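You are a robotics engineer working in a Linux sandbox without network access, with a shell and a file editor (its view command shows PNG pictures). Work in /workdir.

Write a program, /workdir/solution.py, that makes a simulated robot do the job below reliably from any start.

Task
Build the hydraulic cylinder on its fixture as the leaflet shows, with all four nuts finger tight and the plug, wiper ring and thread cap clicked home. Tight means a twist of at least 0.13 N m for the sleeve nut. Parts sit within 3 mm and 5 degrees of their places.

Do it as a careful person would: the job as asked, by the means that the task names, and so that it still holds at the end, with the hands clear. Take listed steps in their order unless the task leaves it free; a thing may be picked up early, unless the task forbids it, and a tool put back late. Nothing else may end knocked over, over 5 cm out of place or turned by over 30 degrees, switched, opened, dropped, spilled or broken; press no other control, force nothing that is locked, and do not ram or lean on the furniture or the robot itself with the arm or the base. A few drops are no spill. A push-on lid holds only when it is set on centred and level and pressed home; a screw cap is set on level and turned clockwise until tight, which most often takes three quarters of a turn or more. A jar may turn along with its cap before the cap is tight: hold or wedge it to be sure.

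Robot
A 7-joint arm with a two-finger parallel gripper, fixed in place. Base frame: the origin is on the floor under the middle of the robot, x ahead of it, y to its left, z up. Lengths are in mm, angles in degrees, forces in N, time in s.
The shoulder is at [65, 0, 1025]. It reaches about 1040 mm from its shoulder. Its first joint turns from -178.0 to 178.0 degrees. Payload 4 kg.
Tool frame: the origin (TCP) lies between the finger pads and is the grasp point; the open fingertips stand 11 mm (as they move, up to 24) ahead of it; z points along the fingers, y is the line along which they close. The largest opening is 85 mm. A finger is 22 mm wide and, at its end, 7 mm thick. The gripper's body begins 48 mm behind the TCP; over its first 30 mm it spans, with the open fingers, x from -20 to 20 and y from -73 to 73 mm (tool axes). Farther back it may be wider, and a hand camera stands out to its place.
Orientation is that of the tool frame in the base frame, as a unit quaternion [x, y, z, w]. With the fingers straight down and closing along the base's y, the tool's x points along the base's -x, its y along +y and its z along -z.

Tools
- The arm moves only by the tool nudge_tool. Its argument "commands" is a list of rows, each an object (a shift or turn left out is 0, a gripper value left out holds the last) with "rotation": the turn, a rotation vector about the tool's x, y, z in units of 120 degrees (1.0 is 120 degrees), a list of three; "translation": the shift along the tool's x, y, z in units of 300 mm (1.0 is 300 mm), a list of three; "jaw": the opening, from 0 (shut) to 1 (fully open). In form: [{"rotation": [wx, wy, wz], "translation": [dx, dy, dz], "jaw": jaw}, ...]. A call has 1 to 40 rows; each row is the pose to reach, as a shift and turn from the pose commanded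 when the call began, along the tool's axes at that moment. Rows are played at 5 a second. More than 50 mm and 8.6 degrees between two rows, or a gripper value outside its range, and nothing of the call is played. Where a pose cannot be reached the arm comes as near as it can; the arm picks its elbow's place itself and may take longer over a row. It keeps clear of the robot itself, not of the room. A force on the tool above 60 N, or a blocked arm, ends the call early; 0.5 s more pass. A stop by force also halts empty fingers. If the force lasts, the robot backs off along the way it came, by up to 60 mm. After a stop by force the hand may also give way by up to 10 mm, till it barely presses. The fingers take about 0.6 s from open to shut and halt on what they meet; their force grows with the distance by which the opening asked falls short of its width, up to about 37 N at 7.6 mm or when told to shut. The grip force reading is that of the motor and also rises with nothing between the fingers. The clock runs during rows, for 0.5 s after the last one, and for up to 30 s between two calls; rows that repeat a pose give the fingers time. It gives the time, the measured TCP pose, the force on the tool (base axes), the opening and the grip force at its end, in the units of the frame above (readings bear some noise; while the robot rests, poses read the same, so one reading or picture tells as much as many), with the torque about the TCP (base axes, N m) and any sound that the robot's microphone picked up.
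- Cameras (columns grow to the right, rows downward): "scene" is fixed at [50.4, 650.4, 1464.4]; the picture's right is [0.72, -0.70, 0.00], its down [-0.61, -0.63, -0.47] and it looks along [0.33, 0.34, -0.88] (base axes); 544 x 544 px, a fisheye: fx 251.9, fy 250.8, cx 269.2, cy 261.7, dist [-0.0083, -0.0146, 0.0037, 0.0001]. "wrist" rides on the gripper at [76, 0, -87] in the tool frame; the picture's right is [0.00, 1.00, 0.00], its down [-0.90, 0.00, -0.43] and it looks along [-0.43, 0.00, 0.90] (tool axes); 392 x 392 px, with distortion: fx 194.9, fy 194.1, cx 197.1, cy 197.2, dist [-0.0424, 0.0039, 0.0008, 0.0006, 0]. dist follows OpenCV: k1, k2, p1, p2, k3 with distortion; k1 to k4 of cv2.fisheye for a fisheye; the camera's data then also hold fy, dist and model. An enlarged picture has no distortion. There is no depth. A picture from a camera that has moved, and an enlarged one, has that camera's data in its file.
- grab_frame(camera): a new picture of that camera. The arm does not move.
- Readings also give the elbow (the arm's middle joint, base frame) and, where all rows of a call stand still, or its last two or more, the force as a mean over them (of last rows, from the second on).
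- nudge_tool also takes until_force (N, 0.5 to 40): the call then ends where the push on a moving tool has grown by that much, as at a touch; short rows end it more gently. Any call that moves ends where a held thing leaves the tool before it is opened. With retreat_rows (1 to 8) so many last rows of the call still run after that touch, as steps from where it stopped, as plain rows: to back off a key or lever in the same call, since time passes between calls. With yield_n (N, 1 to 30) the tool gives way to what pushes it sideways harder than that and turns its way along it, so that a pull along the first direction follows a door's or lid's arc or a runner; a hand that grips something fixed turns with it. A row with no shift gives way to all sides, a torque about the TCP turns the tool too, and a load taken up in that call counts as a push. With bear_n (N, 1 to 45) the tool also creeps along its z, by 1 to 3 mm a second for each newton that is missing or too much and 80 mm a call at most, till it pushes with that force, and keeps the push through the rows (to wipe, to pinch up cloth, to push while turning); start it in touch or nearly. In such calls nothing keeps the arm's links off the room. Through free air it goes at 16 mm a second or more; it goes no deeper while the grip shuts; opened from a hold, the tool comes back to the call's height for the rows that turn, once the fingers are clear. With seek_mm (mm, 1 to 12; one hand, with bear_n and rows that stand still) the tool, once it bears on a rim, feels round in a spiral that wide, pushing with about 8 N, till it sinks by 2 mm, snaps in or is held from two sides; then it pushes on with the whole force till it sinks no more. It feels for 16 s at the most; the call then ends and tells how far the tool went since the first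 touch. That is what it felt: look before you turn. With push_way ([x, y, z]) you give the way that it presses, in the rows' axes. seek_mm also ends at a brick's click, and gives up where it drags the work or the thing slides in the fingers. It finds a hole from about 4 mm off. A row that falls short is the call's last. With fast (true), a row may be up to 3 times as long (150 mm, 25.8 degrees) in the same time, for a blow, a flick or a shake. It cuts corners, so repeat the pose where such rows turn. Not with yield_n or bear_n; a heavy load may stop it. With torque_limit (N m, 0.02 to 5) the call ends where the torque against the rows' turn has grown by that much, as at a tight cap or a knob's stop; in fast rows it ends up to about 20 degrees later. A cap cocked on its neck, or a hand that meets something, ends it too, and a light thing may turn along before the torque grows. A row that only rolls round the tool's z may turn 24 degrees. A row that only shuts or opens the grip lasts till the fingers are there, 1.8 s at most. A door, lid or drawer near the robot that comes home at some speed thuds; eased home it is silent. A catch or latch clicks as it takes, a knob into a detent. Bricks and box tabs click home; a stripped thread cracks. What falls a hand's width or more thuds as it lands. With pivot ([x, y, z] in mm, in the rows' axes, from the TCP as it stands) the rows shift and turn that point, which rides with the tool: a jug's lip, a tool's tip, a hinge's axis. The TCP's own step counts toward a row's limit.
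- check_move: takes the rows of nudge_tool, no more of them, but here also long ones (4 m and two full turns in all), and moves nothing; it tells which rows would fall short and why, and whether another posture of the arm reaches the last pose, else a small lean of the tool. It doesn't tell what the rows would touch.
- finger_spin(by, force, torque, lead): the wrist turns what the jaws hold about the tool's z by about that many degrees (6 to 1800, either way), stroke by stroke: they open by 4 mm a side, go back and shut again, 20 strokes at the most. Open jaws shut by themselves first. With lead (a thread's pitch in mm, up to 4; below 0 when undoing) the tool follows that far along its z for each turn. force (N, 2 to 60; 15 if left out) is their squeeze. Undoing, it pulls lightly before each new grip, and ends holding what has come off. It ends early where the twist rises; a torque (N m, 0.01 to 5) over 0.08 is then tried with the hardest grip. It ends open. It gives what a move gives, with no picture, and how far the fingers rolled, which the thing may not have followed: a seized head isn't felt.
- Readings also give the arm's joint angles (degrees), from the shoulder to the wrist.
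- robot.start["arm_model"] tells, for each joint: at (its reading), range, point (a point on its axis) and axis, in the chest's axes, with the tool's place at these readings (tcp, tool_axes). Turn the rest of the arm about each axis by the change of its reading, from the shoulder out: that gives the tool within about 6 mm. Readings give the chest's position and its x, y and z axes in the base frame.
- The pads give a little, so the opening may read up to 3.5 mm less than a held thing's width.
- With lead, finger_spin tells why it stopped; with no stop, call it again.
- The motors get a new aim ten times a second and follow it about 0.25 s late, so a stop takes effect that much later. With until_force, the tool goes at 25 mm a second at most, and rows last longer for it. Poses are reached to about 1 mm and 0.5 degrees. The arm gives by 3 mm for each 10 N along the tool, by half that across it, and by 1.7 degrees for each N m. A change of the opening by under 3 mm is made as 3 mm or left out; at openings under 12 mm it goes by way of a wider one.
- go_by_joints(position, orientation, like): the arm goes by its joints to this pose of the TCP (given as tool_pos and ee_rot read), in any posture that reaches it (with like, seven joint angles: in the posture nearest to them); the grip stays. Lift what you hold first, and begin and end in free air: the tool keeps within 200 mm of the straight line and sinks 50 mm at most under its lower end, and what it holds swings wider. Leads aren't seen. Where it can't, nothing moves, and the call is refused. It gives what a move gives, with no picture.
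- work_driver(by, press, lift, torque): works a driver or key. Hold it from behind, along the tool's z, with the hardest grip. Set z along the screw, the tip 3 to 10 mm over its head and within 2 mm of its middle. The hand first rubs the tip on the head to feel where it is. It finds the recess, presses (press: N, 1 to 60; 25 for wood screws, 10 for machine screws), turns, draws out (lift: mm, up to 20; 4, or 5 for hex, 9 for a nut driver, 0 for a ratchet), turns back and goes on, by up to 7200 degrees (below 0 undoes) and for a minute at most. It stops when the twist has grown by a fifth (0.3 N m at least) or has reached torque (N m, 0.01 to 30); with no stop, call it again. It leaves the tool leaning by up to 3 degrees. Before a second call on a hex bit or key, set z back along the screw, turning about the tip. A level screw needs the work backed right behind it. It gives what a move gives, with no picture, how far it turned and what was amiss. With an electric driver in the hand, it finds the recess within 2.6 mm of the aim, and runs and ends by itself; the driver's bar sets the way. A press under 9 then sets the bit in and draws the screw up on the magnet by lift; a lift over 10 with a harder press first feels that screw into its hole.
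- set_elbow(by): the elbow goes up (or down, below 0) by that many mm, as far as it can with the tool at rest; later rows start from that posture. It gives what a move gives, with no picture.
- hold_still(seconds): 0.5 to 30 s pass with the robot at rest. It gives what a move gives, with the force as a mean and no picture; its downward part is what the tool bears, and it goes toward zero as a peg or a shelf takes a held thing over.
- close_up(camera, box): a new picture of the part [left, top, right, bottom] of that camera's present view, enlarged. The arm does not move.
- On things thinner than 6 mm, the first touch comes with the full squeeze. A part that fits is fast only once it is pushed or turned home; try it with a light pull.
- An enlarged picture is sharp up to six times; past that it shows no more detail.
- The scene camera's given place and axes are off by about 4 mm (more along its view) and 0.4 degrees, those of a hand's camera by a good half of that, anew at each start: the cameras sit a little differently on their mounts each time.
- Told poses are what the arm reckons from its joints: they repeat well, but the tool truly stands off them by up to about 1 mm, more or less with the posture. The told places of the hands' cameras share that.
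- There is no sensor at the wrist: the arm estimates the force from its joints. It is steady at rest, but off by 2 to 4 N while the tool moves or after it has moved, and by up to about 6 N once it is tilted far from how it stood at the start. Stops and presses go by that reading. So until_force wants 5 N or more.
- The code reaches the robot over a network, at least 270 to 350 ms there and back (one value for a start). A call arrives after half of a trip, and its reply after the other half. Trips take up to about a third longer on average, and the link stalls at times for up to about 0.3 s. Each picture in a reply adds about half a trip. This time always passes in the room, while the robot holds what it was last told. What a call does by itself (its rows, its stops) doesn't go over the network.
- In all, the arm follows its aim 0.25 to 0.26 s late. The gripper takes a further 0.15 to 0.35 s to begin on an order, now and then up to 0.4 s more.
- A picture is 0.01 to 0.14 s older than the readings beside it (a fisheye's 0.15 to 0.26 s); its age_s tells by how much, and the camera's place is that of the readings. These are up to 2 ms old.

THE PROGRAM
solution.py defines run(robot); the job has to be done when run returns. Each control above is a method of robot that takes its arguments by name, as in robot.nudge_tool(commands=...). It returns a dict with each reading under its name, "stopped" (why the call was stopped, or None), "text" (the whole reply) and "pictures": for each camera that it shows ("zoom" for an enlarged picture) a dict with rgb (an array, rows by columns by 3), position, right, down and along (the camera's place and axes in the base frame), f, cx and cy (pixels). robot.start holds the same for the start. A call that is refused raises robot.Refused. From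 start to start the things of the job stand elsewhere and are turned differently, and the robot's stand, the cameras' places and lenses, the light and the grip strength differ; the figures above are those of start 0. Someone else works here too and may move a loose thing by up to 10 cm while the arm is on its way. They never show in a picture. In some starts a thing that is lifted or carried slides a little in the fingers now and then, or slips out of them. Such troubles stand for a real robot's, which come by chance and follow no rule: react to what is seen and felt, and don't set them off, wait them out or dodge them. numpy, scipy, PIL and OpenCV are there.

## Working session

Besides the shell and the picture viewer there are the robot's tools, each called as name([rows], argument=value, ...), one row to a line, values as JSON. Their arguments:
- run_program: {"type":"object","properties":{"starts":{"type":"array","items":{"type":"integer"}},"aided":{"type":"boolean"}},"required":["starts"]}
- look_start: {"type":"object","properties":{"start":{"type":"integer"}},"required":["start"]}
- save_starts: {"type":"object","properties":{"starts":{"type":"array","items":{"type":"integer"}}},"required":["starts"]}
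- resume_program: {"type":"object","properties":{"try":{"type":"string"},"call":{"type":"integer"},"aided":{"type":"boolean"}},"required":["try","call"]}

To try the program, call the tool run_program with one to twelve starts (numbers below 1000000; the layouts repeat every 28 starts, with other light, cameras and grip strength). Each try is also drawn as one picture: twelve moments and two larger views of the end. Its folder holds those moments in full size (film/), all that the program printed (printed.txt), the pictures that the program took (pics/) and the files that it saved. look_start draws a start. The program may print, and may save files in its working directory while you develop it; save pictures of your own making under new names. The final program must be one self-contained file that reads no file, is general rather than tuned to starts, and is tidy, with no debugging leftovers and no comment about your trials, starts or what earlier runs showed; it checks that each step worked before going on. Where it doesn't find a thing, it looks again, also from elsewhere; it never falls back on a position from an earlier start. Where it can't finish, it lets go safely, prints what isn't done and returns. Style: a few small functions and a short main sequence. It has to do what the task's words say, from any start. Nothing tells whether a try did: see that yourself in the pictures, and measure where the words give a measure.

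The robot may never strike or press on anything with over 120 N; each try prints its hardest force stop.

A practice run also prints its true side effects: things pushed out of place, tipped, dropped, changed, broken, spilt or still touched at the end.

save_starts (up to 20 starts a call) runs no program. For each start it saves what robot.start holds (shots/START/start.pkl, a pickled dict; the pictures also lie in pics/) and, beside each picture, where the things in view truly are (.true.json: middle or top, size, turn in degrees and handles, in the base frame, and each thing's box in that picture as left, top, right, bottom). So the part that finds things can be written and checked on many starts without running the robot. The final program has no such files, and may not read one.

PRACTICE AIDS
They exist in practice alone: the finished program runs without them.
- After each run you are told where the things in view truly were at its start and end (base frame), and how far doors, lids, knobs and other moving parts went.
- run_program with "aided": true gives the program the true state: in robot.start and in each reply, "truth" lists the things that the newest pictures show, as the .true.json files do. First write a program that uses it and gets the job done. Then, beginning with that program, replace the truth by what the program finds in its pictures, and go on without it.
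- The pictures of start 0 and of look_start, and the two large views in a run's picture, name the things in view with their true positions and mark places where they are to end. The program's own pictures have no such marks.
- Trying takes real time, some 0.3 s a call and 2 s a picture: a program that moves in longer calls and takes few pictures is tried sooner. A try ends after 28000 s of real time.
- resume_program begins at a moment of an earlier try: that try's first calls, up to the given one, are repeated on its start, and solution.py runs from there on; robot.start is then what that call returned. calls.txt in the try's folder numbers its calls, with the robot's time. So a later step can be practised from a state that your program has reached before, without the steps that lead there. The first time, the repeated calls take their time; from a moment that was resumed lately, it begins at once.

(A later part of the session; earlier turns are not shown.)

View /workdir/runs/040_start142/film.png

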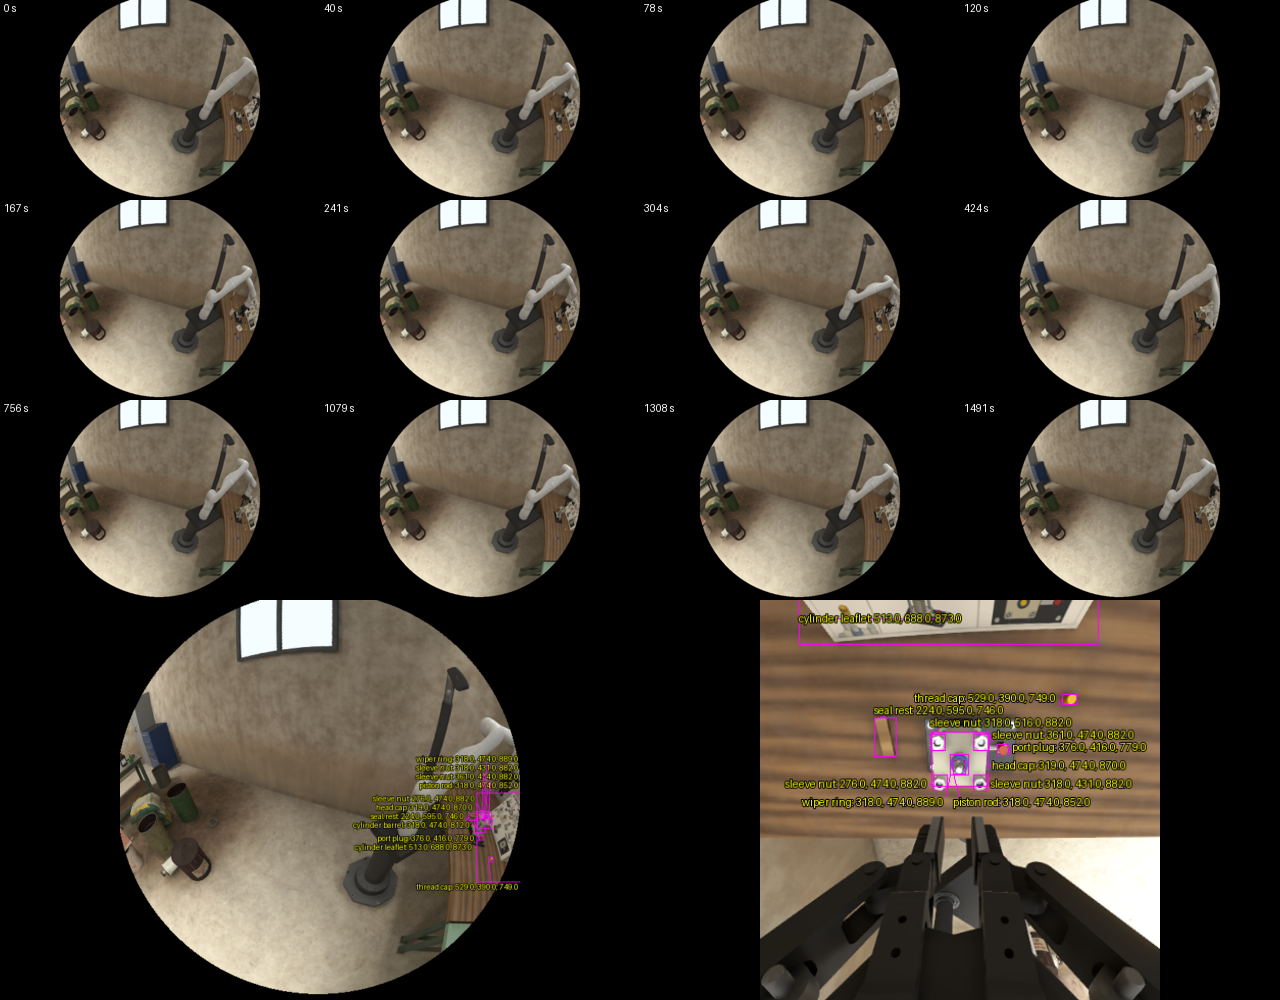

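```bash
cd /workdir && cat src/g_build.py
```

```text
# ---------------------------------------------------------------- fitting

@dataclass
class Step:
    """Where a part goes, in the fixture's frame. Heights are those of the part's foot."""
    name: str
    entry: float                # it meets the rim or the rod's tip
    rest: float                 # the fingers let go
    seat: float                 # it is home
    press_gap: float = None     # the opening with which the fingertips press it home
    clicks: bool = False
    bears: bool = True          # it bears at `rest`, else the hand can't follow it further
    at: tuple = (0, 0)


LEAFLET = [
    Step("port plug", 37, 29.5, 28, press_gap=0, clicks=True, at=PORT),
    Step("barrel seal", 45, 44, 32, press_gap=40.5),
    Step("cylinder barrel", 44, 37, 37),
    Step("piston rod", 107, 44, 44),
    Step("stop tube", 180, 99, 60, bears=False),
    Step("gland bush", 180, 103, 99, press_gap=22, bears=False),
    Step("head cap", 180, 116, 116),
    *(Step("sleeve nut", 141, 140, 132, at=rod) for rod in TIE_RODS),
    Step("wiper ring", 180, 145.5, 144, press_gap=18.5, clicks=True),
    Step("thread cap", 180, 168, 166.5, press_gap=0, clicks=True),
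]
NUT_PITCH, NUT_TWIST = 1.5, 0.25


def hold_over(bench, grasp, step):
    """Carries the held part over its place. Returns its pose just above the entry, by a fresh look at the fixture."""
    turn = yaw_of(pointing((0, 0, 0), 90) @ grasp.held)
    place = upright((*step.at, step.entry + 4), 90 * round(turn / 90) if step.name == "head cap" else turn)
    carry(bench, grasp, raised(bench.fixture, 14) @ place)
    picture = bench.arm.look(apply(bench.fixture, (*step.at, step.entry)), 70)
    picture.others = bench.fitted + [grasp.part]
    fixture, share = fit([picture], FIXTURE, bench.fixture, (1, 1, 0.05, 0.01, 0.01, 0.1))
    LOG('    refit',step.name,(inv(bench.fixture)@fixture)[:3,3].round(2).tolist(),round(share,2))
    return (fixture if share > 0.4 and norm((fixture - bench.fixture)[:3, 3]) < 2 else bench.fixture) @ place


def height_of(bench, grasp):
    check_grip(bench, grasp)
    return grasp.part.foot[2] - bench.level


def lower(bench, grasp, step):
    """Lowers the held part, slowly at the entry and at the end, till it bears or is down."""
    arm, floor = bench.arm, step.rest - (7 if step.bears else 0)
    start = height = height_of(bench, grasp)
    path = []
    while height > floor:
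        height = max(height - (1.3 if height > step.entry - 3 or height < step.rest + 6 else 4), floor)
        path.append(raised(arm.aim, height - start))
    arm.play(path, until_force=7)
    LOG('    lowered',step.name,(inv(bench.fixture)@arm.tool@grasp.held)[:3,3].round(1).tolist())


def insert(bench, grasp, step, above):
    """Lowers the held part from the pose `above` and feels for the way in if it lands early. False if it stays out."""
    def is_in():
        return arm.clicked or height_of(bench, grasp) < step.rest + 3

    arm = bench.arm
    arm.clicked = False
    arm.move(above @ inv(grasp.held), 5)
    for _ in range(3):
        lower(bench, grasp, step)
        if not is_in():
            track_slide(bench, grasp)
        if not is_in():
            arm.play([arm.aim] * 3, bear_n=10, seek_mm=3)
            LOG('    sought',step.name,(inv(bench.fixture)@arm.tool@grasp.held)[:3,3].round(1).tolist())
        if is_in():
            return True
    arm.shift(step.entry + 10 - height_of(bench, grasp), 5)
    return False


def set_on(bench, step, wary):
    """Fetches a part and sets it on its place. One that won't go in, or hangs low in the fingers, is put back."""
    grasp = fetch(bench, step.name)
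    above = hold_over(bench, grasp, step)
    if track_slide(bench, grasp) > 3.5 and wary or not insert(bench, grasp, step, above):
        put_down(bench, grasp)
        raise Lost(f"the {step.name} did not sit well in the fingers")
    if step.name == "sleeve nut":
        spin(bench.arm, 1650)
    let_go(bench, grasp)


def press(bench, part, step):
    """Presses on the part's top with the fingertips till it clicks or is down on its seat. False if it isn't there.

    A ring may sit askew, so the hand is turned by a right angle before it presses harder.
    """
    arm, point = bench.arm, apply(part.pose, (0, 0, part.shape.height + fingertip(step.press_gap)))
    for turn, limit in ((90, 27), (0, 34), (90, 42), (0, 50), (90, 50)):
        top = pointing(point, yaw_of(bench.fixture) + turn)
        arm.travel(raised(top, 30), bench.free_height(), step.press_gap)
        arm.shift(-12)
        idle = arm.reply["wrist_force"][2]
        arm.shift(-26, 1.5, until_force=6)
        for _ in range(25):
            push, proud = arm.reply["wrist_force"][2] - idle, arm.tool[2, 3] - top[2, 3]
            home = push > 12 and (arm.clicked if step.clicks else proud < 1.2)
            if home or push > limit or not -3 < proud < step.rest - step.seat + 6:
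                break
            arm.play([raised(arm.aim, -1.5), raised(arm.aim, -3)])
        LOG('    pressed',part.name,round(push,1),round(proud,1),arm.clicked)
        arm.shift(30 + push)
        if proud < -3 or proud < 2 and (arm.clicked or not step.clicks):
            return proud >= -3
    raise Failed(f"the {part.name} does not go home")


def locate(bench, part, least_share=0.35):
    """Measures a part that should be on its seat, from further views where need be. False if it isn't there."""
    arm, pictures = bench.arm, []
    turns = range(0, 60, 6) if part.shape.period == 60 else (0,)
    guesses = [raised(part.pose, height) @ upright((0, 0, 0), turn) for height in range(-1, 12) for turn in turns]
    for view in (None, 40, -40):
        if view is not None:
            bench.face(part.middle, 260, FROM_ABOVE, view)
        pictures.append(look_at(arm, part))
        pictures[-1].others = bench.fitted
        guess = best_match(pictures, part.shape, guesses, 1.3, 0.6)
        pose, share = fit(pictures, part.shape, guess, (0.5, 0.5, 1, 0.1, 0.1, 3))
        LOG('    locate',part.name,(inv(part.pose)@pose)[:3,3].round(1).tolist(),round(share,2))
        if share > least_share and (pose[2, 3] < part.foot[2] + 2.5 or view == -40):
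            part.pose = pose
            return True
    return False


def fit_part(bench, step):
    """Fits one part and makes sure of it. One that slips out right over its place may have dropped into it."""
    part = Part(step.name, bench.fixture @ upright((*step.at, step.seat)))
    for attempt in range(10):
        slipped = None
        try:
            set_on(bench, step, wary=attempt < 4)
        except Lost as trouble:
            LOG('    LOST',trouble)
            print(f"{trouble}; trying again")
            slipped, bench.held = bench.held, None
            if slipped is None or norm((slipped.part.foot - part.foot)[:2]) > 10:
                continue
            let_go(bench, slipped)
        there = locate(bench, part, 0.5 if slipped else 0.35) if step.press_gap is None else press(bench, part, step)
        if there:
            break
    else:
        raise Failed(f"the {step.name} could not be fitted")
    TRUE(bench.arm,bench,part)
    if part.foot[2] - bench.level > (step.rest if step.name == "sleeve nut" else step.seat) + 3:
        raise Failed(f"the {step.name} is not down on its seat")
    bench.fitted.append(part)


# ---------------------------------------------------------------- the nuts

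def spin(arm, degrees, **options):
    """Screws a nut down by so many degrees, or till the twist rises. Returns how far the fingers rolled."""
    rolled = 0
    while rolled < degrees - 30:
        reply = arm.note(arm.robot.finger_spin(by=degrees - rolled, lead=NUT_PITCH, **options))
        rolled += reply["fingers rolled"]
        if reply["stopped"] or reply["fingers rolled"] < 30:
            break
    return rolled


def twist_felt(reply):
    """The twist at which the last turning ended (N m)."""
    stop = reply["stopped"] or ""
    slipped = re.search(r"at about ([\d.]+) N m", stop)
    return NUT_TWIST if "torque asked for" in stop else float(slipped[1]) if slipped else 0


def tighten(bench, nut):
    """Turns a nut till it is tight. True if it was so already."""
    arm, ahead = bench.arm, heading(nut.middle)
    grasp = Grasp(nut, GRIPS[nut.name][0], ahead - nut.yaw)
    arm.travel(raised(grasp.tool(), 55), bench.free_height(), grasp.release)
    nut.pose = raised(nut.pose, bench.level + 132 - nut.foot[2])
    if not locate(bench, nut):
        raise Failed("a sleeve nut has come off")
    grasp.yaw = wrap(nut.yaw + 90 - ahead, 60) + ahead - nut.yaw
    seated = nut.foot[2] < bench.level + 135
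    arm.travel(raised(grasp.tool(), 20), bench.free_height(), grasp.release)
    arm.move(grasp.tool(), 4, until_force=10)
    rolled = spin(arm, 1800, torque=NUT_TWIST)
    twist = twist_felt(arm.reply)
    LOG('    tight',seated,rolled,twist)
    arm.shift(50)
    TRUE(arm,bench,nut)
    return seated and rolled < 60 and twist > 0.18


def tighten_nuts(bench):
    """Goes round the nuts crosswise till none of them turns any further."""
    loose = [part for part in bench.fitted if part.name == "sleeve nut"]
    for _ in range(5):
        loose = [nut for nut in loose if not tighten(bench, nut)]
    if loose:
        raise Failed("a sleeve nut does not get tight")


# ---------------------------------------------------------------- the job

def stand_clear(arm, bench):
    """Puts down what the fingers still hold, and takes the hand up and away."""
    try:
        if bench and bench.held:
            put_down(bench, bench.held)
    except (Failed, arm.robot.Refused) as trouble:
        print(f"could not put the part on a free place: {trouble}")
        arm.shift(-400, 5, until_force=6)
        let_go(bench, bench.held)
    arm.shift(max(HIGH - arm.tool[2, 3], 0), 10)


def build(robot):
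    arm, bench, to_do = Arm(robot), None, list(LEAFLET)
    try:
        bench = Bench(arm)
        for step, following in zip(LEAFLET, LEAFLET[1:] + [None]):
            fit_part(bench, step)
            if step.name == "sleeve nut" and following.name != step.name:
                tighten_nuts(bench)
            to_do.remove(step)
        print("The cylinder is built.")
    except (Failed, robot.Refused) as trouble:
        LOG('FAILED',trouble)
        print(f"Stopped: {trouble}. Not done: {', '.join(step.name for step in to_do)}.")
    stand_clear(arm, bench)
```

```bash
cd /workdir && cat src/c_arm.py src/d_parts.py
```

```text
# ---------------------------------------------------------------- the arm

SHOULDER = np.array([60, 0, 1025.0])
UPPER_ARM, FOREARM, WRIST_LENGTH, ARM_REACH = 421, 314, 310, 716
CAMERA = frame((76, 0, -87), (0, -25.45, 0)) @ frame(turn=(0, 0, 90))
OPEN, HIGH = 85, 1080


def heading(point):
    return np.degrees(np.arctan2(point[1] - SHOULDER[1], point[0] - SHOULDER[0]))


def polar(angle, radius, height):
    return (SHOULDER[0], SHOULDER[1], height) + radius * direction(angle)


def roll(tool):
    """About the last joint's angle: the tool's yaw against the arm's heading."""
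    return wrap(yaw_of(tool) - heading(apply(tool, (0, 0, -WRIST_LENGTH))))


def overreach(tool):
    """How far the pose has to come inward to be reached with a bent elbow."""
    wrist = apply(tool, (0, 0, -WRIST_LENGTH)) - SHOULDER
    return norm(wrist[:2]) - np.sqrt(ARM_REACH ** 2 - wrist[2] ** 2)


def within_reach(tool):
    inward = -direction(heading(apply(tool, (0, 0, -WRIST_LENGTH))))
    return frame(inward * max(overreach(tool), 0)) @ tool


def reachable(tool):
    """Whether the pose leaves all joints some play, with the elbow up and the wrist bent downward."""
    wrist = apply(tool, (0, 0, -WRIST_LENGTH))
    span = norm(wrist - SHOULDER)
    if overreach(tool) > 0 or span < 320 or abs(roll(tool)) > 130:
        return False
    pitch = (np.arcsin((SHOULDER[2] - wrist[2]) / span)
             + np.arccos((FOREARM ** 2 + span ** 2 - UPPER_ARM ** 2) / (2 * FOREARM * span)))
    forearm = upright(wrist, heading(wrist)) @ frame(turn=(0, np.degrees(pitch), 0))
    ahead, _, up = (inv(forearm) @ tool)[:3, 2]
    return ahead > -0.33 and up < -0.15


def backed(tool, by):
    return within_reach(tool @ frame((0, 0, -by)))


def facing(point, yaw, lean, distance, above=0):
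    """The tool pose from which the camera sees `point` so many degrees above the picture's middle."""
    tool = pointing((0, 0, 0), yaw, lean)
    return frame(point - apply(tool @ CAMERA @ frame(turn=(above, 0, 0)), (0, 0, distance))) @ tool


def between(start, end, step=45.0, turn=8.0):
    """Poses along the straight way from start to end."""
    shift, spin = end[:3, 3] - start[:3, 3], turn_of(inv(start) @ end)
    count = int(max(norm(shift) / step, norm(spin) / turn)) + 1
    return [frame(shift * i / count) @ start @ frame(turn=spin * i / count) for i in range(1, count + 1)]


def swing(start, end, wrist):
    """Poses from start to end round the robot, turning the way that the last joint, now at `wrist`, allows."""
    def split(tool):
        level = upright((0, 0, 0), -yaw_of(tool)) @ tool @ frame(turn=(-180, 0, 0))
        return np.r_[heading(tool[:3, 3]), norm((tool[:3, 3] - SHOULDER)[:2]), tool[2, 3], 0, turn_of(level)]

    def join(values):
        return upright(polar(*values[:3]), values[3]) @ frame(turn=values[4:]) @ frame(turn=(180, 0, 0))

    a, b = split(start), split(end)
    for values, tool, joint in ((a, start, wrist), (b, end, roll(end))):
        values[3] = values[0] + joint + wrap(yaw_of(tool) - values[0] - joint)
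    change = b - a
    length = np.hypot(np.radians(change[0]) * max(a[1], b[1]), norm(change[1:3]))
    steps = np.linspace(a, b, int(max(length / 44, norm(change[3:]) / 7.8)) + 2)[1:]
    poses = [start] + [within_reach(join(values)) for values in steps]
    return [pose for pair in zip(poses, poses[1:]) for pose in between(*pair)]


def lookout(angle):
    return pointing(polar(angle, 460, HIGH + 50), angle, 10)


class Arm:
    """Moves the robot in the base frame and takes pictures."""

    def __init__(self, robot):
        self.robot, self.model = robot, robot.start["arm_model"]
        self.lens = robot.start["pictures"]["wrist"]
        self.mount, self.clicked = np.eye(4), False
        self.note(robot.start)

    def note(self, reply, aim=None):
        """Takes the readings. The commanded pose isn't told, so `aim` follows the measured one gently."""
        self.reply, self.gap = reply, reply["finger_gap"]
        for sound in re.findall("snap|click|pop", str(reply.get("heard"))):
            self.clicked = sound != "pop"
        self.tool = self.aim = frame(reply["tool_pos"], Rotation.from_quat(reply["ee_rot"]).as_rotvec(degrees=True))
        if aim is not None and not reply["stopped"]:
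            miss = inv(aim) @ self.tool
            if norm(miss[:3, 3]) < 1.6 and norm(turn_of(miss)) < 1.5:
                self.aim = aim @ frame(0.25 * miss[:3, 3], 0.25 * turn_of(miss))
        return reply

    def posture(self, tool):
        """Joint angles that reach the pose with the elbow up."""
        def miss(angles):
            pose = np.eye(4)
            pose[:3] = np.column_stack([*self.model["tool_axes"], self.model["tcp"]])
            joints = list(zip(angles, self.model["at"], self.model["point"], self.model["axis"]))
            for angle, at, point, axis in reversed(joints):
                pose = frame(point, np.multiply(axis, angle - at)) @ frame(np.negative(point)) @ pose
            off = inv(tool) @ frame(self.reply["chest position"]) @ pose
            return np.r_[off[:3, 3], 5 * turn_of(off), 0.05 * angles[2]]

        return least_squares(miss, [heading(tool[:3, 3]), 40, 0, 70, 0, 70, roll(tool)]).x

    def unfold(self, tool):
        """Goes to a pose in free air by the joints, which puts the elbow up. False if there is no way."""
        try:
            self.note(self.robot.go_by_joints(position=tool[:3, 3].tolist(), like=self.posture(tool).tolist(),
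                                              orientation=Rotation.from_matrix(tool[:3, :3]).as_quat().tolist()))
        except self.robot.Refused:
            return False
        return True

    def play(self, poses, jaw=None, **options):
        """Plays the poses as rows. False if the call was stopped."""
        while poses:
            poses, rows = between(self.aim, poses[0]) + poses[1:], []
            for pose in poses[:40]:
                change = inv(self.aim) @ pose
                if norm(turn_of(change)) > 160:
                    break
                rows.append({"translation": (change[:3, 3] / 300).tolist(),
                             "rotation": (turn_of(change) / 120).tolist(),
                             **({} if jaw is None else {"jaw": float(np.clip(jaw / OPEN, 0, 1))})})
            if self.note(self.robot.nudge_tool(commands=rows, **options), poses[len(rows) - 1])["stopped"]:
                return False
            poses = poses[len(rows):]
        return True

    def move(self, tool, step=45.0, **options):
        return self.play(between(self.aim, tool, step), **options)

    def travel(self, tool, height, jaw=None):
        """Goes up to `height`, over to the pose and down to it. Where the joints run out, it starts anew high up."""
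        for height in (height, HIGH):
            if abs(self.reply["joint angles"][2]) > 25:
                self.note(self.robot.set_elbow(by=300), self.aim)
            up, over = (within_reach(raised(pose, max(height - pose[2, 3], 0))) for pose in (self.aim, tool))
            rise = between(self.aim, up) + [up] if norm(up - self.aim) > 1 else []
            sink = between(over, tool) if over[2, 3] > tool[2, 3] + 1 else []
            if not self.play(rise + swing(up, over, self.reply["joint angles"][6]) + [over] + sink, jaw):
                raise (Lost if "left the tool" in self.reply["stopped"] else Failed)(self.reply["stopped"])
            if norm(self.tool[:3, 3] - tool[:3, 3]) < 8 and norm(turn_of(inv(tool) @ self.tool)) < 3:
                return
            LOG('    SHORT')
            self.shift(max(HIGH - self.tool[2, 3], 0))
            self.unfold(lookout(heading(self.tool[:3, 3])))
        raise Failed("the arm fell short of a pose")

    def shift(self, height, step=20.0, **options):
        """Goes straight up or down."""
        return self.move(within_reach(raised(self.aim, height)), step, **options)

    def jaws(self, gap):
        self.play([self.aim] * 3, gap)

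    def look(self, point, radius):
        """A picture of what lies within `radius` of `point`."""
        x, y, depth = apply(inv(self.tool @ CAMERA @ self.mount), point)
        lens, slope = self.lens, np.array([x, y]) / max(depth, 1)
        middle = slope * lens["f"] * (1 + lens["dist"][0] * min(slope @ slope, 2)) + (lens["cx"], lens["cy"])
        size = min(lens["rgb"].shape[:2])
        half = int(np.clip(radius * lens["f"] / max(depth, 1) * np.sqrt(1 + slope @ slope), size / 12, size / 2))
        left, top = (int(v) for v in np.clip(middle - half, 0, size - 2 * half))
        reply = self.robot.close_up(camera="wrist", box=[left, top, left + 2 * half, top + 2 * half])
        return Picture(reply["pictures"]["zoom"], self.tool, self.gap, self.mount)



REST_HEIGHT = 12
WOOD, GREY, RED, YELLOW, BLUE = range(5)
HUES = np.array([(0, 0), (-0.21, -0.22), (0.27, -0.2), (-0.1, 0.32), (-0.45, -0.55)])
COLOURS = {"port plug": (RED,), "piston rod": (GREY, RED), "gland bush": (YELLOW, GREY), "wiper ring": (BLUE, GREY),
           "thread cap": (YELLOW,)}
# The tilts at which a part may come to rest after a fall. The seal may lean on its rest.
FALLEN = {"port plug": (90, 180), "barrel seal": (16, 22, 28), "cylinder barrel": (90,), "piston rod": (96,),
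          "stop tube": (90,), "gland bush": (90, 180), "head cap": (90, 180), "sleeve nut": (90,), "wiper ring": (90,),
          "thread cap": (90, 180)}


def colours(picture, wood):
    """Each pixel's colour, judged against the hue of the bench's wood."""
    hues = tones(cv2.GaussianBlur(picture.rgb, (0, 0), 0.8))[..., 1:] - wood
    return norm((hues[:, :, None] - HUES) * (2, 1), axis=3).argmin(2)


def filled(outline, like):
    return cv2.drawContours(np.zeros(like.shape, np.uint8), [outline], 0, 1, cv2.FILLED) > 0


def over_bench(painted):
    """The pixels within the bounds of the wood, which leaves the floor out."""
    wood = cv2.findNonZero(cv2.erode((painted == WOOD).astype(np.uint8), np.ones((9, 9))))
    return painted < 0 if wood is None else filled(cv2.convexHull(wood), painted)


def match(pictures, name, place, tilt, reach, step):
    """The part of this name and tilt that fits the pictures best, resting within `reach` of `place`."""
    shape = SHAPES[name]
    period = 360 if tilt % 180 else shape.period
    yaws = np.arange(0, period, min(np.degrees(3 / shape.size), 12))
    poses = [shape.resting(place, upright((0, 0, 0), yaw) @ frame(turn=(0, tilt, 0))) for yaw in yaws]
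    return Part(name, *fit(pictures, shape, best_match(pictures, shape, poses, reach, step)))


def attitudes(name, fallen=True):
    """The ways in which a part may rest, as (tilt, height above the bench)."""
    standing = [(0, 0), (0, REST_HEIGHT)] if name == "barrel seal" else [(0, 0)]
    return standing + [(tilt, 0) for tilt in FALLEN[name] if fallen]


def name_blob(picture, outline, painted, bench, wanted):
    """The part that explains a blob best, or None. Only the wanted part is also tried as fallen."""
    blob = filled(outline, painted)
    centre, radius = cv2.minEnclosingCircle(outline)
    place = picture.ground(np.array(centre), bench.level + 15)
    scale = picture.pixels_per_mm(place)
    matches = []
    for name in bench.missing() if radius < 110 * scale else ():
        shape, own = SHAPES[name], blob & np.isin(painted, COLOURS.get(name, GREY))
        if own.sum() < 25 * scale ** 2 or radius < 0.5 * shape.radius * scale:
            continue
        for tilt, height in attitudes(name, name == wanted):
            reach = abs(radius / scale - shape.size) + 16 if tilt else radius / scale + 8
            part = match([picture], name, (*place[:2], bench.level + height), tilt, reach, 1.5)
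            shown = picture.silhouette(shape, part.pose)
            overlap = (shown & (own | blob & (painted == WOOD))).sum() / (shown | blob).sum()
            DBG(name,tilt,part.score,overlap)
            if part.score > 0.35 and overlap > 0.15:
                matches.append(Part(name, part.pose, part.score * np.sqrt(overlap)))
    return max(matches, key=lambda part: part.score, default=None)


def spot_parts(picture, painted, bench, wanted):
    """The loose parts in a picture taken from above."""
    things, found = (painted != WOOD) & over_bench(painted), []
    for shape, pose in [(FIXTURE, bench.fixture)] + [(part.shape, part.pose) for part in bench.fitted]:
        things &= ~picture.silhouette(shape, pose, 3)
    for _ in range(40):
        outlines, _ = cv2.findContours(things.astype(np.uint8), cv2.RETR_EXTERNAL, cv2.CHAIN_APPROX_NONE)
        outline = max(outlines, key=cv2.contourArea, default=np.zeros((1, 1, 2), np.int32))
        place = picture.ground(outline.mean((0, 1)), bench.level)
        area = cv2.contourArea(outline) / picture.pixels_per_mm(place) ** 2
        if area < 60:
            break
        x, y, _ = apply(inv(bench.fixture), place)
        likely = area < 14000 and abs(x) < 620 and abs(y) < 330
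        part = name_blob(picture, outline, painted, bench, wanted) if likely else None
        if part is None:
            things &= ~filled(outline, things)
            continue
        things &= ~picture.silhouette(part.shape, part.pose, 3)
        if picture.shows(picture.project(part.hull)).mean() > 0.7 and (part.score > 0.35 or part.name == wanted):
            found.append(part)
    return found
```

```bash
cd /workdir && cat src/f_handle.py; cat dev/mk.sh; cat dev/aid.py; cat dev/main.py; cat dev/final.py; ls dev
```

```text
# ---------------------------------------------------------------- handling

# Per standing part: its width between the pads, and the height of the fingertips above its foot.
GRIPS = {"port plug": (18.8, 10.5), "barrel seal": (7.6, 0.7), "cylinder barrel": (48.6, 46), "piston rod": (15.8, 92),
         "stop tube": (29.3, 11), "gland bush": (48.8, 9.5), "head cap": (28, 18), "sleeve nut": (17, 8.5),
         "wiper ring": (25.7, 1.8), "thread cap": (18, 5)}
SEAL_WALL, HEAD_WIDTH = 20.6, 80
PAD = 6


def pad_height(lean):
    """How high the middle of the grip has to stay for the corners of the fingertips to clear a surface."""
    return 0.7 + PAD * np.cos(np.radians(lean)) + 10.5 * abs(np.sin(np.radians(lean)))


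@dataclass
class Grasp:
    part: Part
    width: float
    yaw: float              # against the part's yaw
    lean: float = 0
    swivel: float = 0       # the change of lean that stands a fallen part up, or lays an inverted one down
    aside: float = 0        # from the part's axis to the middle of the grip
    lift: float = 0         # above the usual grip
    tight: bool = False     # the fingers open less than usual
    held: np.ndarray = None     # the part's pose in the tool frame, once it is taken
    seen: np.ndarray = None     # the same as the camera sees it, to tell a slide by

    @property
    def opening(self):
        return min(self.width + (7 if self.tight else 9 if self.aside else 13), OPEN)

    @property
    def release(self):
        return min(self.width + (5 if self.aside else 9), OPEN)

    @property
    def hover(self):
        """How far back the fingers are clear of the part."""
        return max(self.part.hull[:, 2].max() - self.tool()[2, 3] + 36, 55) / np.cos(np.radians(self.lean))

    @property
    def skew(self):
        """The angle between the pads and a standing nut's flats."""
        return abs(self.yaw % 60 - 30) if self.part.name == "sleeve nut" and not self.part.lying else 0

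    @property
    def ready(self):
        """Whether the part can be fitted as it is held."""
        return self.part.tilt < 30 and self.lean == self.lift == self.skew == 0

    @property
    def useful(self):
        """Whether it serves for more than bringing the part to a better place."""
        return self.ready or self.swivel != 0

    def tool(self):
        part, to_tcp = self.part, frame((0, self.aside, PAD - fingertip(self.width)))
        if part.tilt < 30:
            height = max(GRIPS[part.name][1] + PAD + self.lift, pad_height(self.lean))
            return part.pose @ pointing((0, 0, height), self.yaw, self.lean) @ to_tcp
        point, yaw = part.middle, part.yaw + self.yaw
        point[2] = max(point[2], part.hull[:, 2].min() + pad_height(self.lean) + self.lift)
        if self.swivel:
            to_be_down = np.sign(self.lean) * direction(yaw)
            point -= to_be_down * max(pad_height(self.lean + self.swivel) - ((part.hull - point) @ to_be_down).max(), 0)
        return pointing(point, yaw, self.lean) @ to_tcp


def grasps(part):
    """All ways to take the part."""
    (width, height), length = GRIPS[part.name], part.shape.height
    yaws, leans = range(0, 360, 15), (0, 8, 16, 24, 32, 40)
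    if part.name == "barrel seal":
        sides = (SEAL_WALL, -SEAL_WALL)
        ways = [Grasp(part, width, yaw, lean, aside=aside) for yaw, lean, aside in product(yaws, leans, sides)]
        return [grasp for grasp in ways if apply(grasp.tool(), (0, 0, fingertip(width)))[2] > part.foot[2]]
    if part.tilt < 30:
        styles = [{}, {"tight": True}] + ([{"tight": True, "lift": 4}] if length - height > 8 else [])
        ways = [Grasp(part, width, yaw, lean, **style) for yaw, lean, style in product(yaws, leans, styles)]
        return [grasp for grasp in ways if grasp.skew < 30]
    if part.name == "head cap":
        width, yaws = HEAD_WIDTH, range(0, 360, 90)
    if part.tilt > 150:
        ways = [(50, -90), (-40, 90)] + [(lean, 0) for lean in leans]
        return [Grasp(part, width, yaw, *way) for yaw, way in product(yaws, ways)]
    holds = [(width, 0), (width, 180)] + [(length, yaw) for yaw in (90, 270) if length < OPEN - 10]
    ways = product(holds, leans + (48,), (0, 8), (False, True))
    return ([Grasp(part, width, 180, 50, -part.tilt), Grasp(part, width, 0, -40, part.tilt)]
            + [Grasp(part, *hold, lean, lift=lift, tight=tight) for hold, lean, lift, tight in ways])


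def clearance(tool, grasp, points):
    """The least room between the hand and the points, on its way to `tool` and up again. Below 0 they overlap."""
    back = backed(tool, grasp.hover)
    if not reachable(tool) or overreach(tool @ frame((0, 0, 40 - grasp.hover))) > 0:
        return -np.inf
    boxes, room = hand_boxes(grasp.opening), np.inf
    for pose in [back, raised(back, 50)] + [raised(tool, height) for height in (0, 45, 90, 135)]:
        local = apply(inv(within_reach(pose)), points)[:, None]
        outside = np.maximum(boxes[:, 0] - local, local - boxes[:, 1])
        room = min(room, (norm(np.maximum(outside, 0), axis=2) + np.minimum(outside.max(2), 0)).min(initial=99))
    return room


def plan_grasp(bench, part):
    """The best way to take the part."""
    def cost(grasp):
        detour = 0 if grasp.useful else 5 + grasp.lean / 20 + grasp.lift / 4 + grasp.skew / 10
        return detour + 2.5 * grasp.tight + abs(wrap(part.yaw + grasp.yaw - heading(part.middle))) / 100

    points, best, best_merit = bench.obstacles(part, part.middle), None, -np.inf
    for grasp in sorted(grasps(part), key=cost):
        if best_merit > 12 - cost(grasp):
            break
        room = clearance(grasp.tool(), grasp, points)
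        merit = min(room, 12) + 3 * min(room - 2, 0) - cost(grasp)
        if room > -3 and merit > best_merit:
            best, best_merit = grasp, merit
    if best is None:
        raise Failed(f"there is no room to take the {part.name}")
    LOG('    plan',part.name,round(part.tilt),'turn',round(wrap(part.yaw+best.yaw-heading(part.middle))),'lean',best.lean,round(best.swivel),'w',best.width,best.lift,best.tight,best.skew,'r',round(norm((part.middle-SHOULDER)[:2])),round(best_merit,1))
    return best


def sight(picture, part, reach):
    """The pose of a resting part within `reach` of where it is thought to be, and the share of its outline found."""
    turns = (-8, -4, 0, 4, 8) if part.shape.period > 1 or part.lying else (0,)
    poses = [upright(part.middle, turn) @ frame(-part.middle) @ part.pose for turn in turns]
    return fit([picture], part.shape, best_match([picture], part.shape, poses, reach, 0.6))


def take(bench, part):
    """Lifts the part. Returns the grasp."""
    arm, grasp = bench.arm, plan_grasp(bench, part)
    part.score = 2
    arm.travel(backed(grasp.tool(), grasp.hover), bench.free_height(), grasp.opening)
    pose, share = sight(look_at(arm, part), part, 6)
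    LOG('    sight',part.name,(pose-part.pose)[:3,3].round(1).tolist(),round(share,2))
    if share < 0.27:
        raise Lost(f"the {part.name} is not where it was")
    part.pose = pose
    tool = grasp.tool()
    arm.play([backed(tool, back) for back in np.r_[np.arange(grasp.hover, 8, -10), 6, 3, 0]], until_force=12)
    if arm.tool[2, 3] < tool[2, 3] + 3:
        arm.jaws(0)
    if abs(arm.gap - grasp.width) > 3.5:
        let_go(bench, grasp)
        raise Lost(f"the fingers did not close on the {part.name}")
    grasp.held = inv(arm.tool) @ part.pose
    grasp.held[1, 3] -= apply(inv(arm.tool), part.middle)[1] + grasp.aside
    part.pose = arm.tool @ grasp.held
    grasp.seen = inv(arm.tool) @ sight(look_at(arm, part), part, 2)[0]
    bench.loose.remove(part)
    bench.held = grasp
    arm.play([within_reach(raised(arm.aim, height)) for height in (3, 8, 16, 28, 42, 60)])
    check_grip(bench, grasp)
    return grasp


def check_grip(bench, grasp):
    """Keeps track of the held part. One that has slipped out is to be looked for below the hand."""
    arm, part = bench.arm, grasp.part
    part.pose = arm.tool @ grasp.held
    if arm.gap < grasp.width - 3.5:
        bench.loose.append(Part(part.name, upright((*part.middle[:2], bench.level)), 2))
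        raise Lost(f"the {part.name} slipped out")


def track_slide(bench, grasp):
    """How far the held part has slid down in the fingers. Takes that into account; inf if the part is askew."""
    arm, shape = bench.arm, grasp.part.shape
    check_grip(bench, grasp)
    picture, before = look_at(arm, grasp.part), arm.tool @ grasp.seen
    picture.others = bench.fitted
    guess = best_match([picture], shape, [raised(before, -drop) for drop in np.arange(-2, 14, 0.5)], 0.6, 0.6)
    pose, share = fit([picture], shape, guess, (0.2, 0.2, 1, 0.1, 0.1, 1))
    drop = before[2, 3] - pose[2, 3]
    SLID(arm,grasp,drop,share)
    if share < 0.3:
        return np.inf
    if drop > 1.5:
        grasp.held, grasp.seen = (frame((0, 0, drop)) @ pose for pose in (grasp.held, grasp.seen))
    return drop


def carry(bench, grasp, pose):
    """Takes the held part over everything to this pose."""
    try:
        bench.arm.travel(pose @ inv(grasp.held), bench.free_height(grasp.part))
    finally:
        check_grip(bench, grasp)


def room_to_take(part, points, enough):
    """The room that the best useful grasp has, as far as it is short of `enough`."""
    room = -np.inf
    for grasp in (grasp for grasp in grasps(part) if grasp.useful and not grasp.tight):
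        room = max(room, clearance(grasp.tool(), grasp, points)) if room < enough else room
    return min(room, enough)


def free_place(bench, grasp):
    """A pose on the bench for the held part, with room to let it go and to take it again."""
    part, lean = grasp.part, grasp.lean + grasp.swivel
    now = wrap(yaw_of(bench.arm.tool) - heading(part.middle))
    best, best_room = None, 0
    for spot in bench.free_spots():
        points = bench.obstacles(part, spot)
        for turn in sorted(range(-120, 121, 30), key=lambda turn: abs(turn - now)):
            pose = part.shape.resting(spot, pointing((0, 0, 0), heading(spot) + turn, lean) @ grasp.held)
            room = min(clearance(pose @ inv(grasp.held), grasp, points),
                       cKDTree(points[:, :2]).query(apply(pose, part.shape.hull)[:, :2])[0].min(), 20)
            if room > best_room:
                room = min(room, max(room_to_take(Part(part.name, pose), points, 20), 1))
            if room > best_room:
                best, best_room = pose, room
            if room == 20:
                return best
    if best is None:
        raise Failed(f"there is no room to put the {part.name} down")
    return best


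def put_down(bench, grasp):
    """Sets the held part on a free place, turned by the grasp's swivel."""
    arm, part, place = bench.arm, grasp.part, free_place(bench, grasp)
    carry(bench, grasp, raised(place, 20))
    arm.shift(-28, 1.5, until_force=6)
    check_grip(bench, grasp)
    LOG('    put',(part.pose-place)[:3,3].round(1).tolist(),round(part.tilt))
    let_go(bench, grasp)
    part.pose = place
    bench.loose.append(part)


def let_go(bench, grasp):
    arm, bench.held = bench.arm, None
    arm.jaws(grasp.release)
    arm.play([backed(arm.aim, back) for back in (3, 8, 16, 28, 42, 60)])


def fetch(bench, name):
    """Takes the part standing and with upright fingers; where need be, it is first brought nearer or stood up."""
    for _ in range(8):
        grasp = take(bench, bench.find(name))
        if grasp.ready and not grasp.swivel:
            return grasp
        put_down(bench, grasp)
    raise Failed(f"the {name} can't be taken upright")
cd /workdir; cat src/*.py dev/wrap.py "$@" > solution.py
def DBG(*a): pass
def _near(arm,part,r=60):
    ts=[t for t in arm.robot._last or [] if t['name']==part.name and norm(t['centre']-part.middle)<r]
    return min(ts,key=lambda t:norm(t['centre']-part.middle),default=None)
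def TRUE(arm,bench,part):
    if arm.robot._last is not None and part.name in ('port plug','barrel seal','gland bush','wiper ring','thread cap'): look_at(arm,part)
    for t in arm.robot._last or []:
        p=apply(inv(bench.fixture),t['centre'])
        if t['name'] in SHAPES and norm(p[:2])<100 and p[2]>30 and (t is _near(arm,part) or 1<t['tilt']<179): LOG('    TRUE',t['name'],(p-(0,0,SHAPES[t['name']].height/2)).round(1).tolist(),'tilt',t['tilt'])
def HELD(arm,bench,part,held):
    look_at(arm,part); t=_near(arm,part)
    if t: LOG('    HELD',part.name,(apply(inv(arm.tool),t['centre'])-apply(held,(0,0,part.shape.height/2))).round(1).tolist(),'tilt',t['tilt'],round(part.tilt))
def FOUND(bench,found):
    for p in found:
        if bench.arm.robot._last and _near(bench.arm,p,20) is None: LOG('    FALSE',p.name,round(p.tilt),round(p.score,2))
def MEASURED(bench,part,matches,best):
    t=_near(bench.arm,best)
    LOG('    measured',part.name,[(round(m.tilt),round(float(m.score),2)) for m in matches],'true',t and (t['tilt'],(best.middle-t['centre']).round(1).tolist()),'at',apply(inv(bench.fixture),best.middle).round().tolist())
def SLID(arm,grasp,drop,share):
    t=_near(arm,grasp.part)
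    LOG('    HELD',grasp.part.name,t and (apply(inv(arm.tool),t['centre'])-apply(grasp.held,(0,0,grasp.part.shape.height/2))).round(1).tolist(),'tilt',t and t['tilt'],round(grasp.part.tilt),'slid',round(drop,1),round(share,2))
def run(robot):
    global SPY
    SPY=Spy(robot)
    try: build(SPY)
    except Exception: LOG('FAILED CRASH',_tb.format_exc()); print('CRASH')
import glob,re
src=''.join(open(f).read() for f in sorted(glob.glob('/workdir/src/*.py')))
out=[l for l in src.split('\n') if not re.match(r'\s+(LOG|DBG|TRUE|FOUND|MEASURED|SLID|HELD)\(',l)]
s='\n'.join(out).replace('def build(robot):','def run(robot):')
open('/workdir/solution.py','w').write(s)
print(len(out),'lines; longest',max(map(len,out)), 'over 130:',sum(len(l)>130 for l in out))
aid.py
cfg.py
db.pk
db.py
ds.py
e1.py
e10.py
e11.py
e12.py
e13.py
e14.py
e15.py
e16.py
e17.py
e18.py
e19.py
e2.py
e20.py
e21.py
e3.py
e4.py
e5.py
e6.py
e7.py
e8.py
e9.py
ef.py
fallen.pk
final.py
final_v1.py
final_v2.py
fing.py
fitfix.py
fitparts.py
held.py
lay.py
ld.py
lg.sh
lib0.py
lib1.py
main.py
mk.sh
mont.py
oracle.py
pv.py
sheet0.py
slips.py
sm.py
sub.py
t1.py
t10.py
t11.py
t12.py
t13.py
t14.py
t15.py
t16.py
t2.py
t3.py
t4.py
t40.py
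t41.py
t42.py
t43.py
t44.py
t45.py
t5.py
t6.py
t7.py
t8.py
t9.py
tri.py
wrap.py
x0.py
zs.py
```

```bash
cd /workdir && cat dev/wrap.py; sed -n 335,386p runs/040_start142/calls.txt; ls runs/040_start142/pics | tail -n 24
```

```text
# ======== development wrapper ========
import pickle as _pk, time as _time, inspect as _ins, traceback as _tb
def LOG(*a):
    with open('log.txt','a') as f: print(*a,file=f)
_STD=('clock','tool_pos','ee_rot','wrist_force','ft_torque','finger_gap','grasp_force','joint angles','elbow','chest position','chest axes',"joints allow a turn about the tool's z of")
class Spy:
    def __init__(s,robot,n0=0):
        s._r=robot; s.start=dict(robot.start); s.Refused=robot.Refused; s.n=n0; s.truth={}; s._last=robot.start.get('truth'); s._t=_time.time()
        if 'wrist' not in (s.start.get('pictures') or {}):
            s.start['pictures']=robot.grab_frame(camera='wrist')['pictures']; s.n=globals().get('N0',0)+1
    def __getattr__(s,name):
        def call(**k):
            who='<'.join(f.function for f in _ins.stack(0)[1:7] if f.function not in ('play','run','_run','<module>','_run_code','_run_module_as_main','<lambda>'))
            opt={a:(len(b) if a=='commands' else b) for a,b in k.items() if a not in('position','orientation','like')}
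            if 'commands' in k: opt['d']=(np.array(k['commands'][-1]['translation'])*300).round(1).tolist(); opt['jaw']=round(k['commands'][-1].get('jaw',-1/85)*85,1)
            try: o=getattr(s._r,name)(**k)
            except s._r.Refused as e: LOG('REFUSED',name,who,opt,e); raise
            s.n+=1
            if 'truth' in o: s._last=o['truth']
            if 'tool_pos' in o:
                R=Rotation.from_quat(o['ee_rot']).as_matrix()
                extra=[l for l in o['text'].split('\n') if l.split(':')[0] not in _STD]
                LOG(f"{s.n} {o['clock']} {name[:6]} {who} {opt} p{o['tool_pos']} yaw{np.degrees(np.arctan2(R[1,0],R[0,0])):.1f} z{np.degrees(R[:2,2]).round(1)} F{o['wrist_force']} T{o['ft_torque']} g{o['finger_gap']}/{o['grasp_force']} j{np.round(o['joint angles']).astype(int).tolist()}",o['stopped'] or '',extra or '')
                s._o=o
            else: LOG(s.n,name,who,opt)
            if o.get('pictures'):
                for c,p in o['pictures'].items():
                    last=s.__dict__.get('_o',s.start)
                    _pk.dump(dict(data={a:b for a,b in p.items() if a!='rgb'},png=cv2.imencode('.png',p['rgb'])[1],tool=(last['tool_pos'],last['ee_rot']),gap=last['finger_gap'],truth=o.get('truth'),who=who,mount=getattr(s.__dict__.get('arm'),'mount',None),fixture=getattr(s.__dict__.get('bench'),'fixture',None),fitted=[(p.name,p.pose) for p in getattr(s.__dict__.get('bench'),'fitted',[])]),open(f'p{s.n:04d}.pk','wb'))
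            return o
        return call
_arm_init=Arm.__init__
def _init(self,robot): _arm_init(self,robot); robot.arm=self
Arm.__init__=_init
_bench_init=Bench.__init__
def _binit(self,arm): arm.robot.bench=self; _bench_init(self,arm); LOG('    FIX',self.fixture[:3,3].round(2).tolist(),round(yaw_of(self.fixture),2),arm.mount[:3,3].round(2).tolist(),turn_of(arm.mount).round(2).tolist())
Bench.__init__=_binit
335 1285.6 s nudge_tool
336 1287.4 s nudge_tool
337 1287.7 s close_up
338 1290.5 s nudge_tool
339 1292.5 s nudge_tool
340 1304.0 s finger_spin
341 1305.4 s nudge_tool
342 1308.0 s nudge_tool
343 1308.4 s close_up
344 1310.9 s nudge_tool
345 1312.9 s nudge_tool
346 1324.9 s finger_spin
347 1326.3 s nudge_tool
348 1329.7 s nudge_tool
349 1330.1 s close_up
350 1330.7 s close_up
351 1333.0 s nudge_tool
352 1333.3 s close_up
353 1336.2 s nudge_tool
354 1336.5 s close_up
355 1340.1 s nudge_tool
356 1342.1 s nudge_tool
357 1342.4 s close_up
358 1344.7 s nudge_tool
359 1347.4 s nudge_tool
360 1349.0 s nudge_tool
361 1349.3 s close_up
362 1350.0 s close_up
363 1352.1 s nudge_tool
364 1352.4 s close_up
365 1355.2 s nudge_tool
366 1355.5 s close_up
367 1359.1 s nudge_tool
368 1361.0 s nudge_tool
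369 1361.3 s close_up
370 1363.7 s nudge_tool
371 1366.9 s nudge_tool
372 1367.2 s close_up
373 1368.0 s close_up
374 1370.0 s nudge_tool
375 1374.9 s nudge_tool
376 1376.8 s nudge_tool
377 1378.8 s nudge_tool
378 1380.2 s nudge_tool
379 1381.2 s nudge_tool
380 1385.3 s nudge_tool
381 1386.5 s nudge_tool
382 1387.8 s nudge_tool
383 1389.0 s nudge_tool
384 1390.2 s nudge_tool
385 1391.5 s nudge_tool
386 1392.7 s nudge_tool
402_zoom.json
402_zoom.png
403_zoom.json
403_zoom.png
405_zoom.json
405_zoom.png
407_zoom.json
407_zoom.png
410_zoom.json
410_zoom.png
414_zoom.json
414_zoom.png
415_zoom.json
415_zoom.png
417_zoom.json
417_zoom.png
419_zoom.json
419_zoom.png
422_zoom.json
422_zoom.png
425_zoom.json
425_zoom.png
426_zoom.json
426_zoom.png
```

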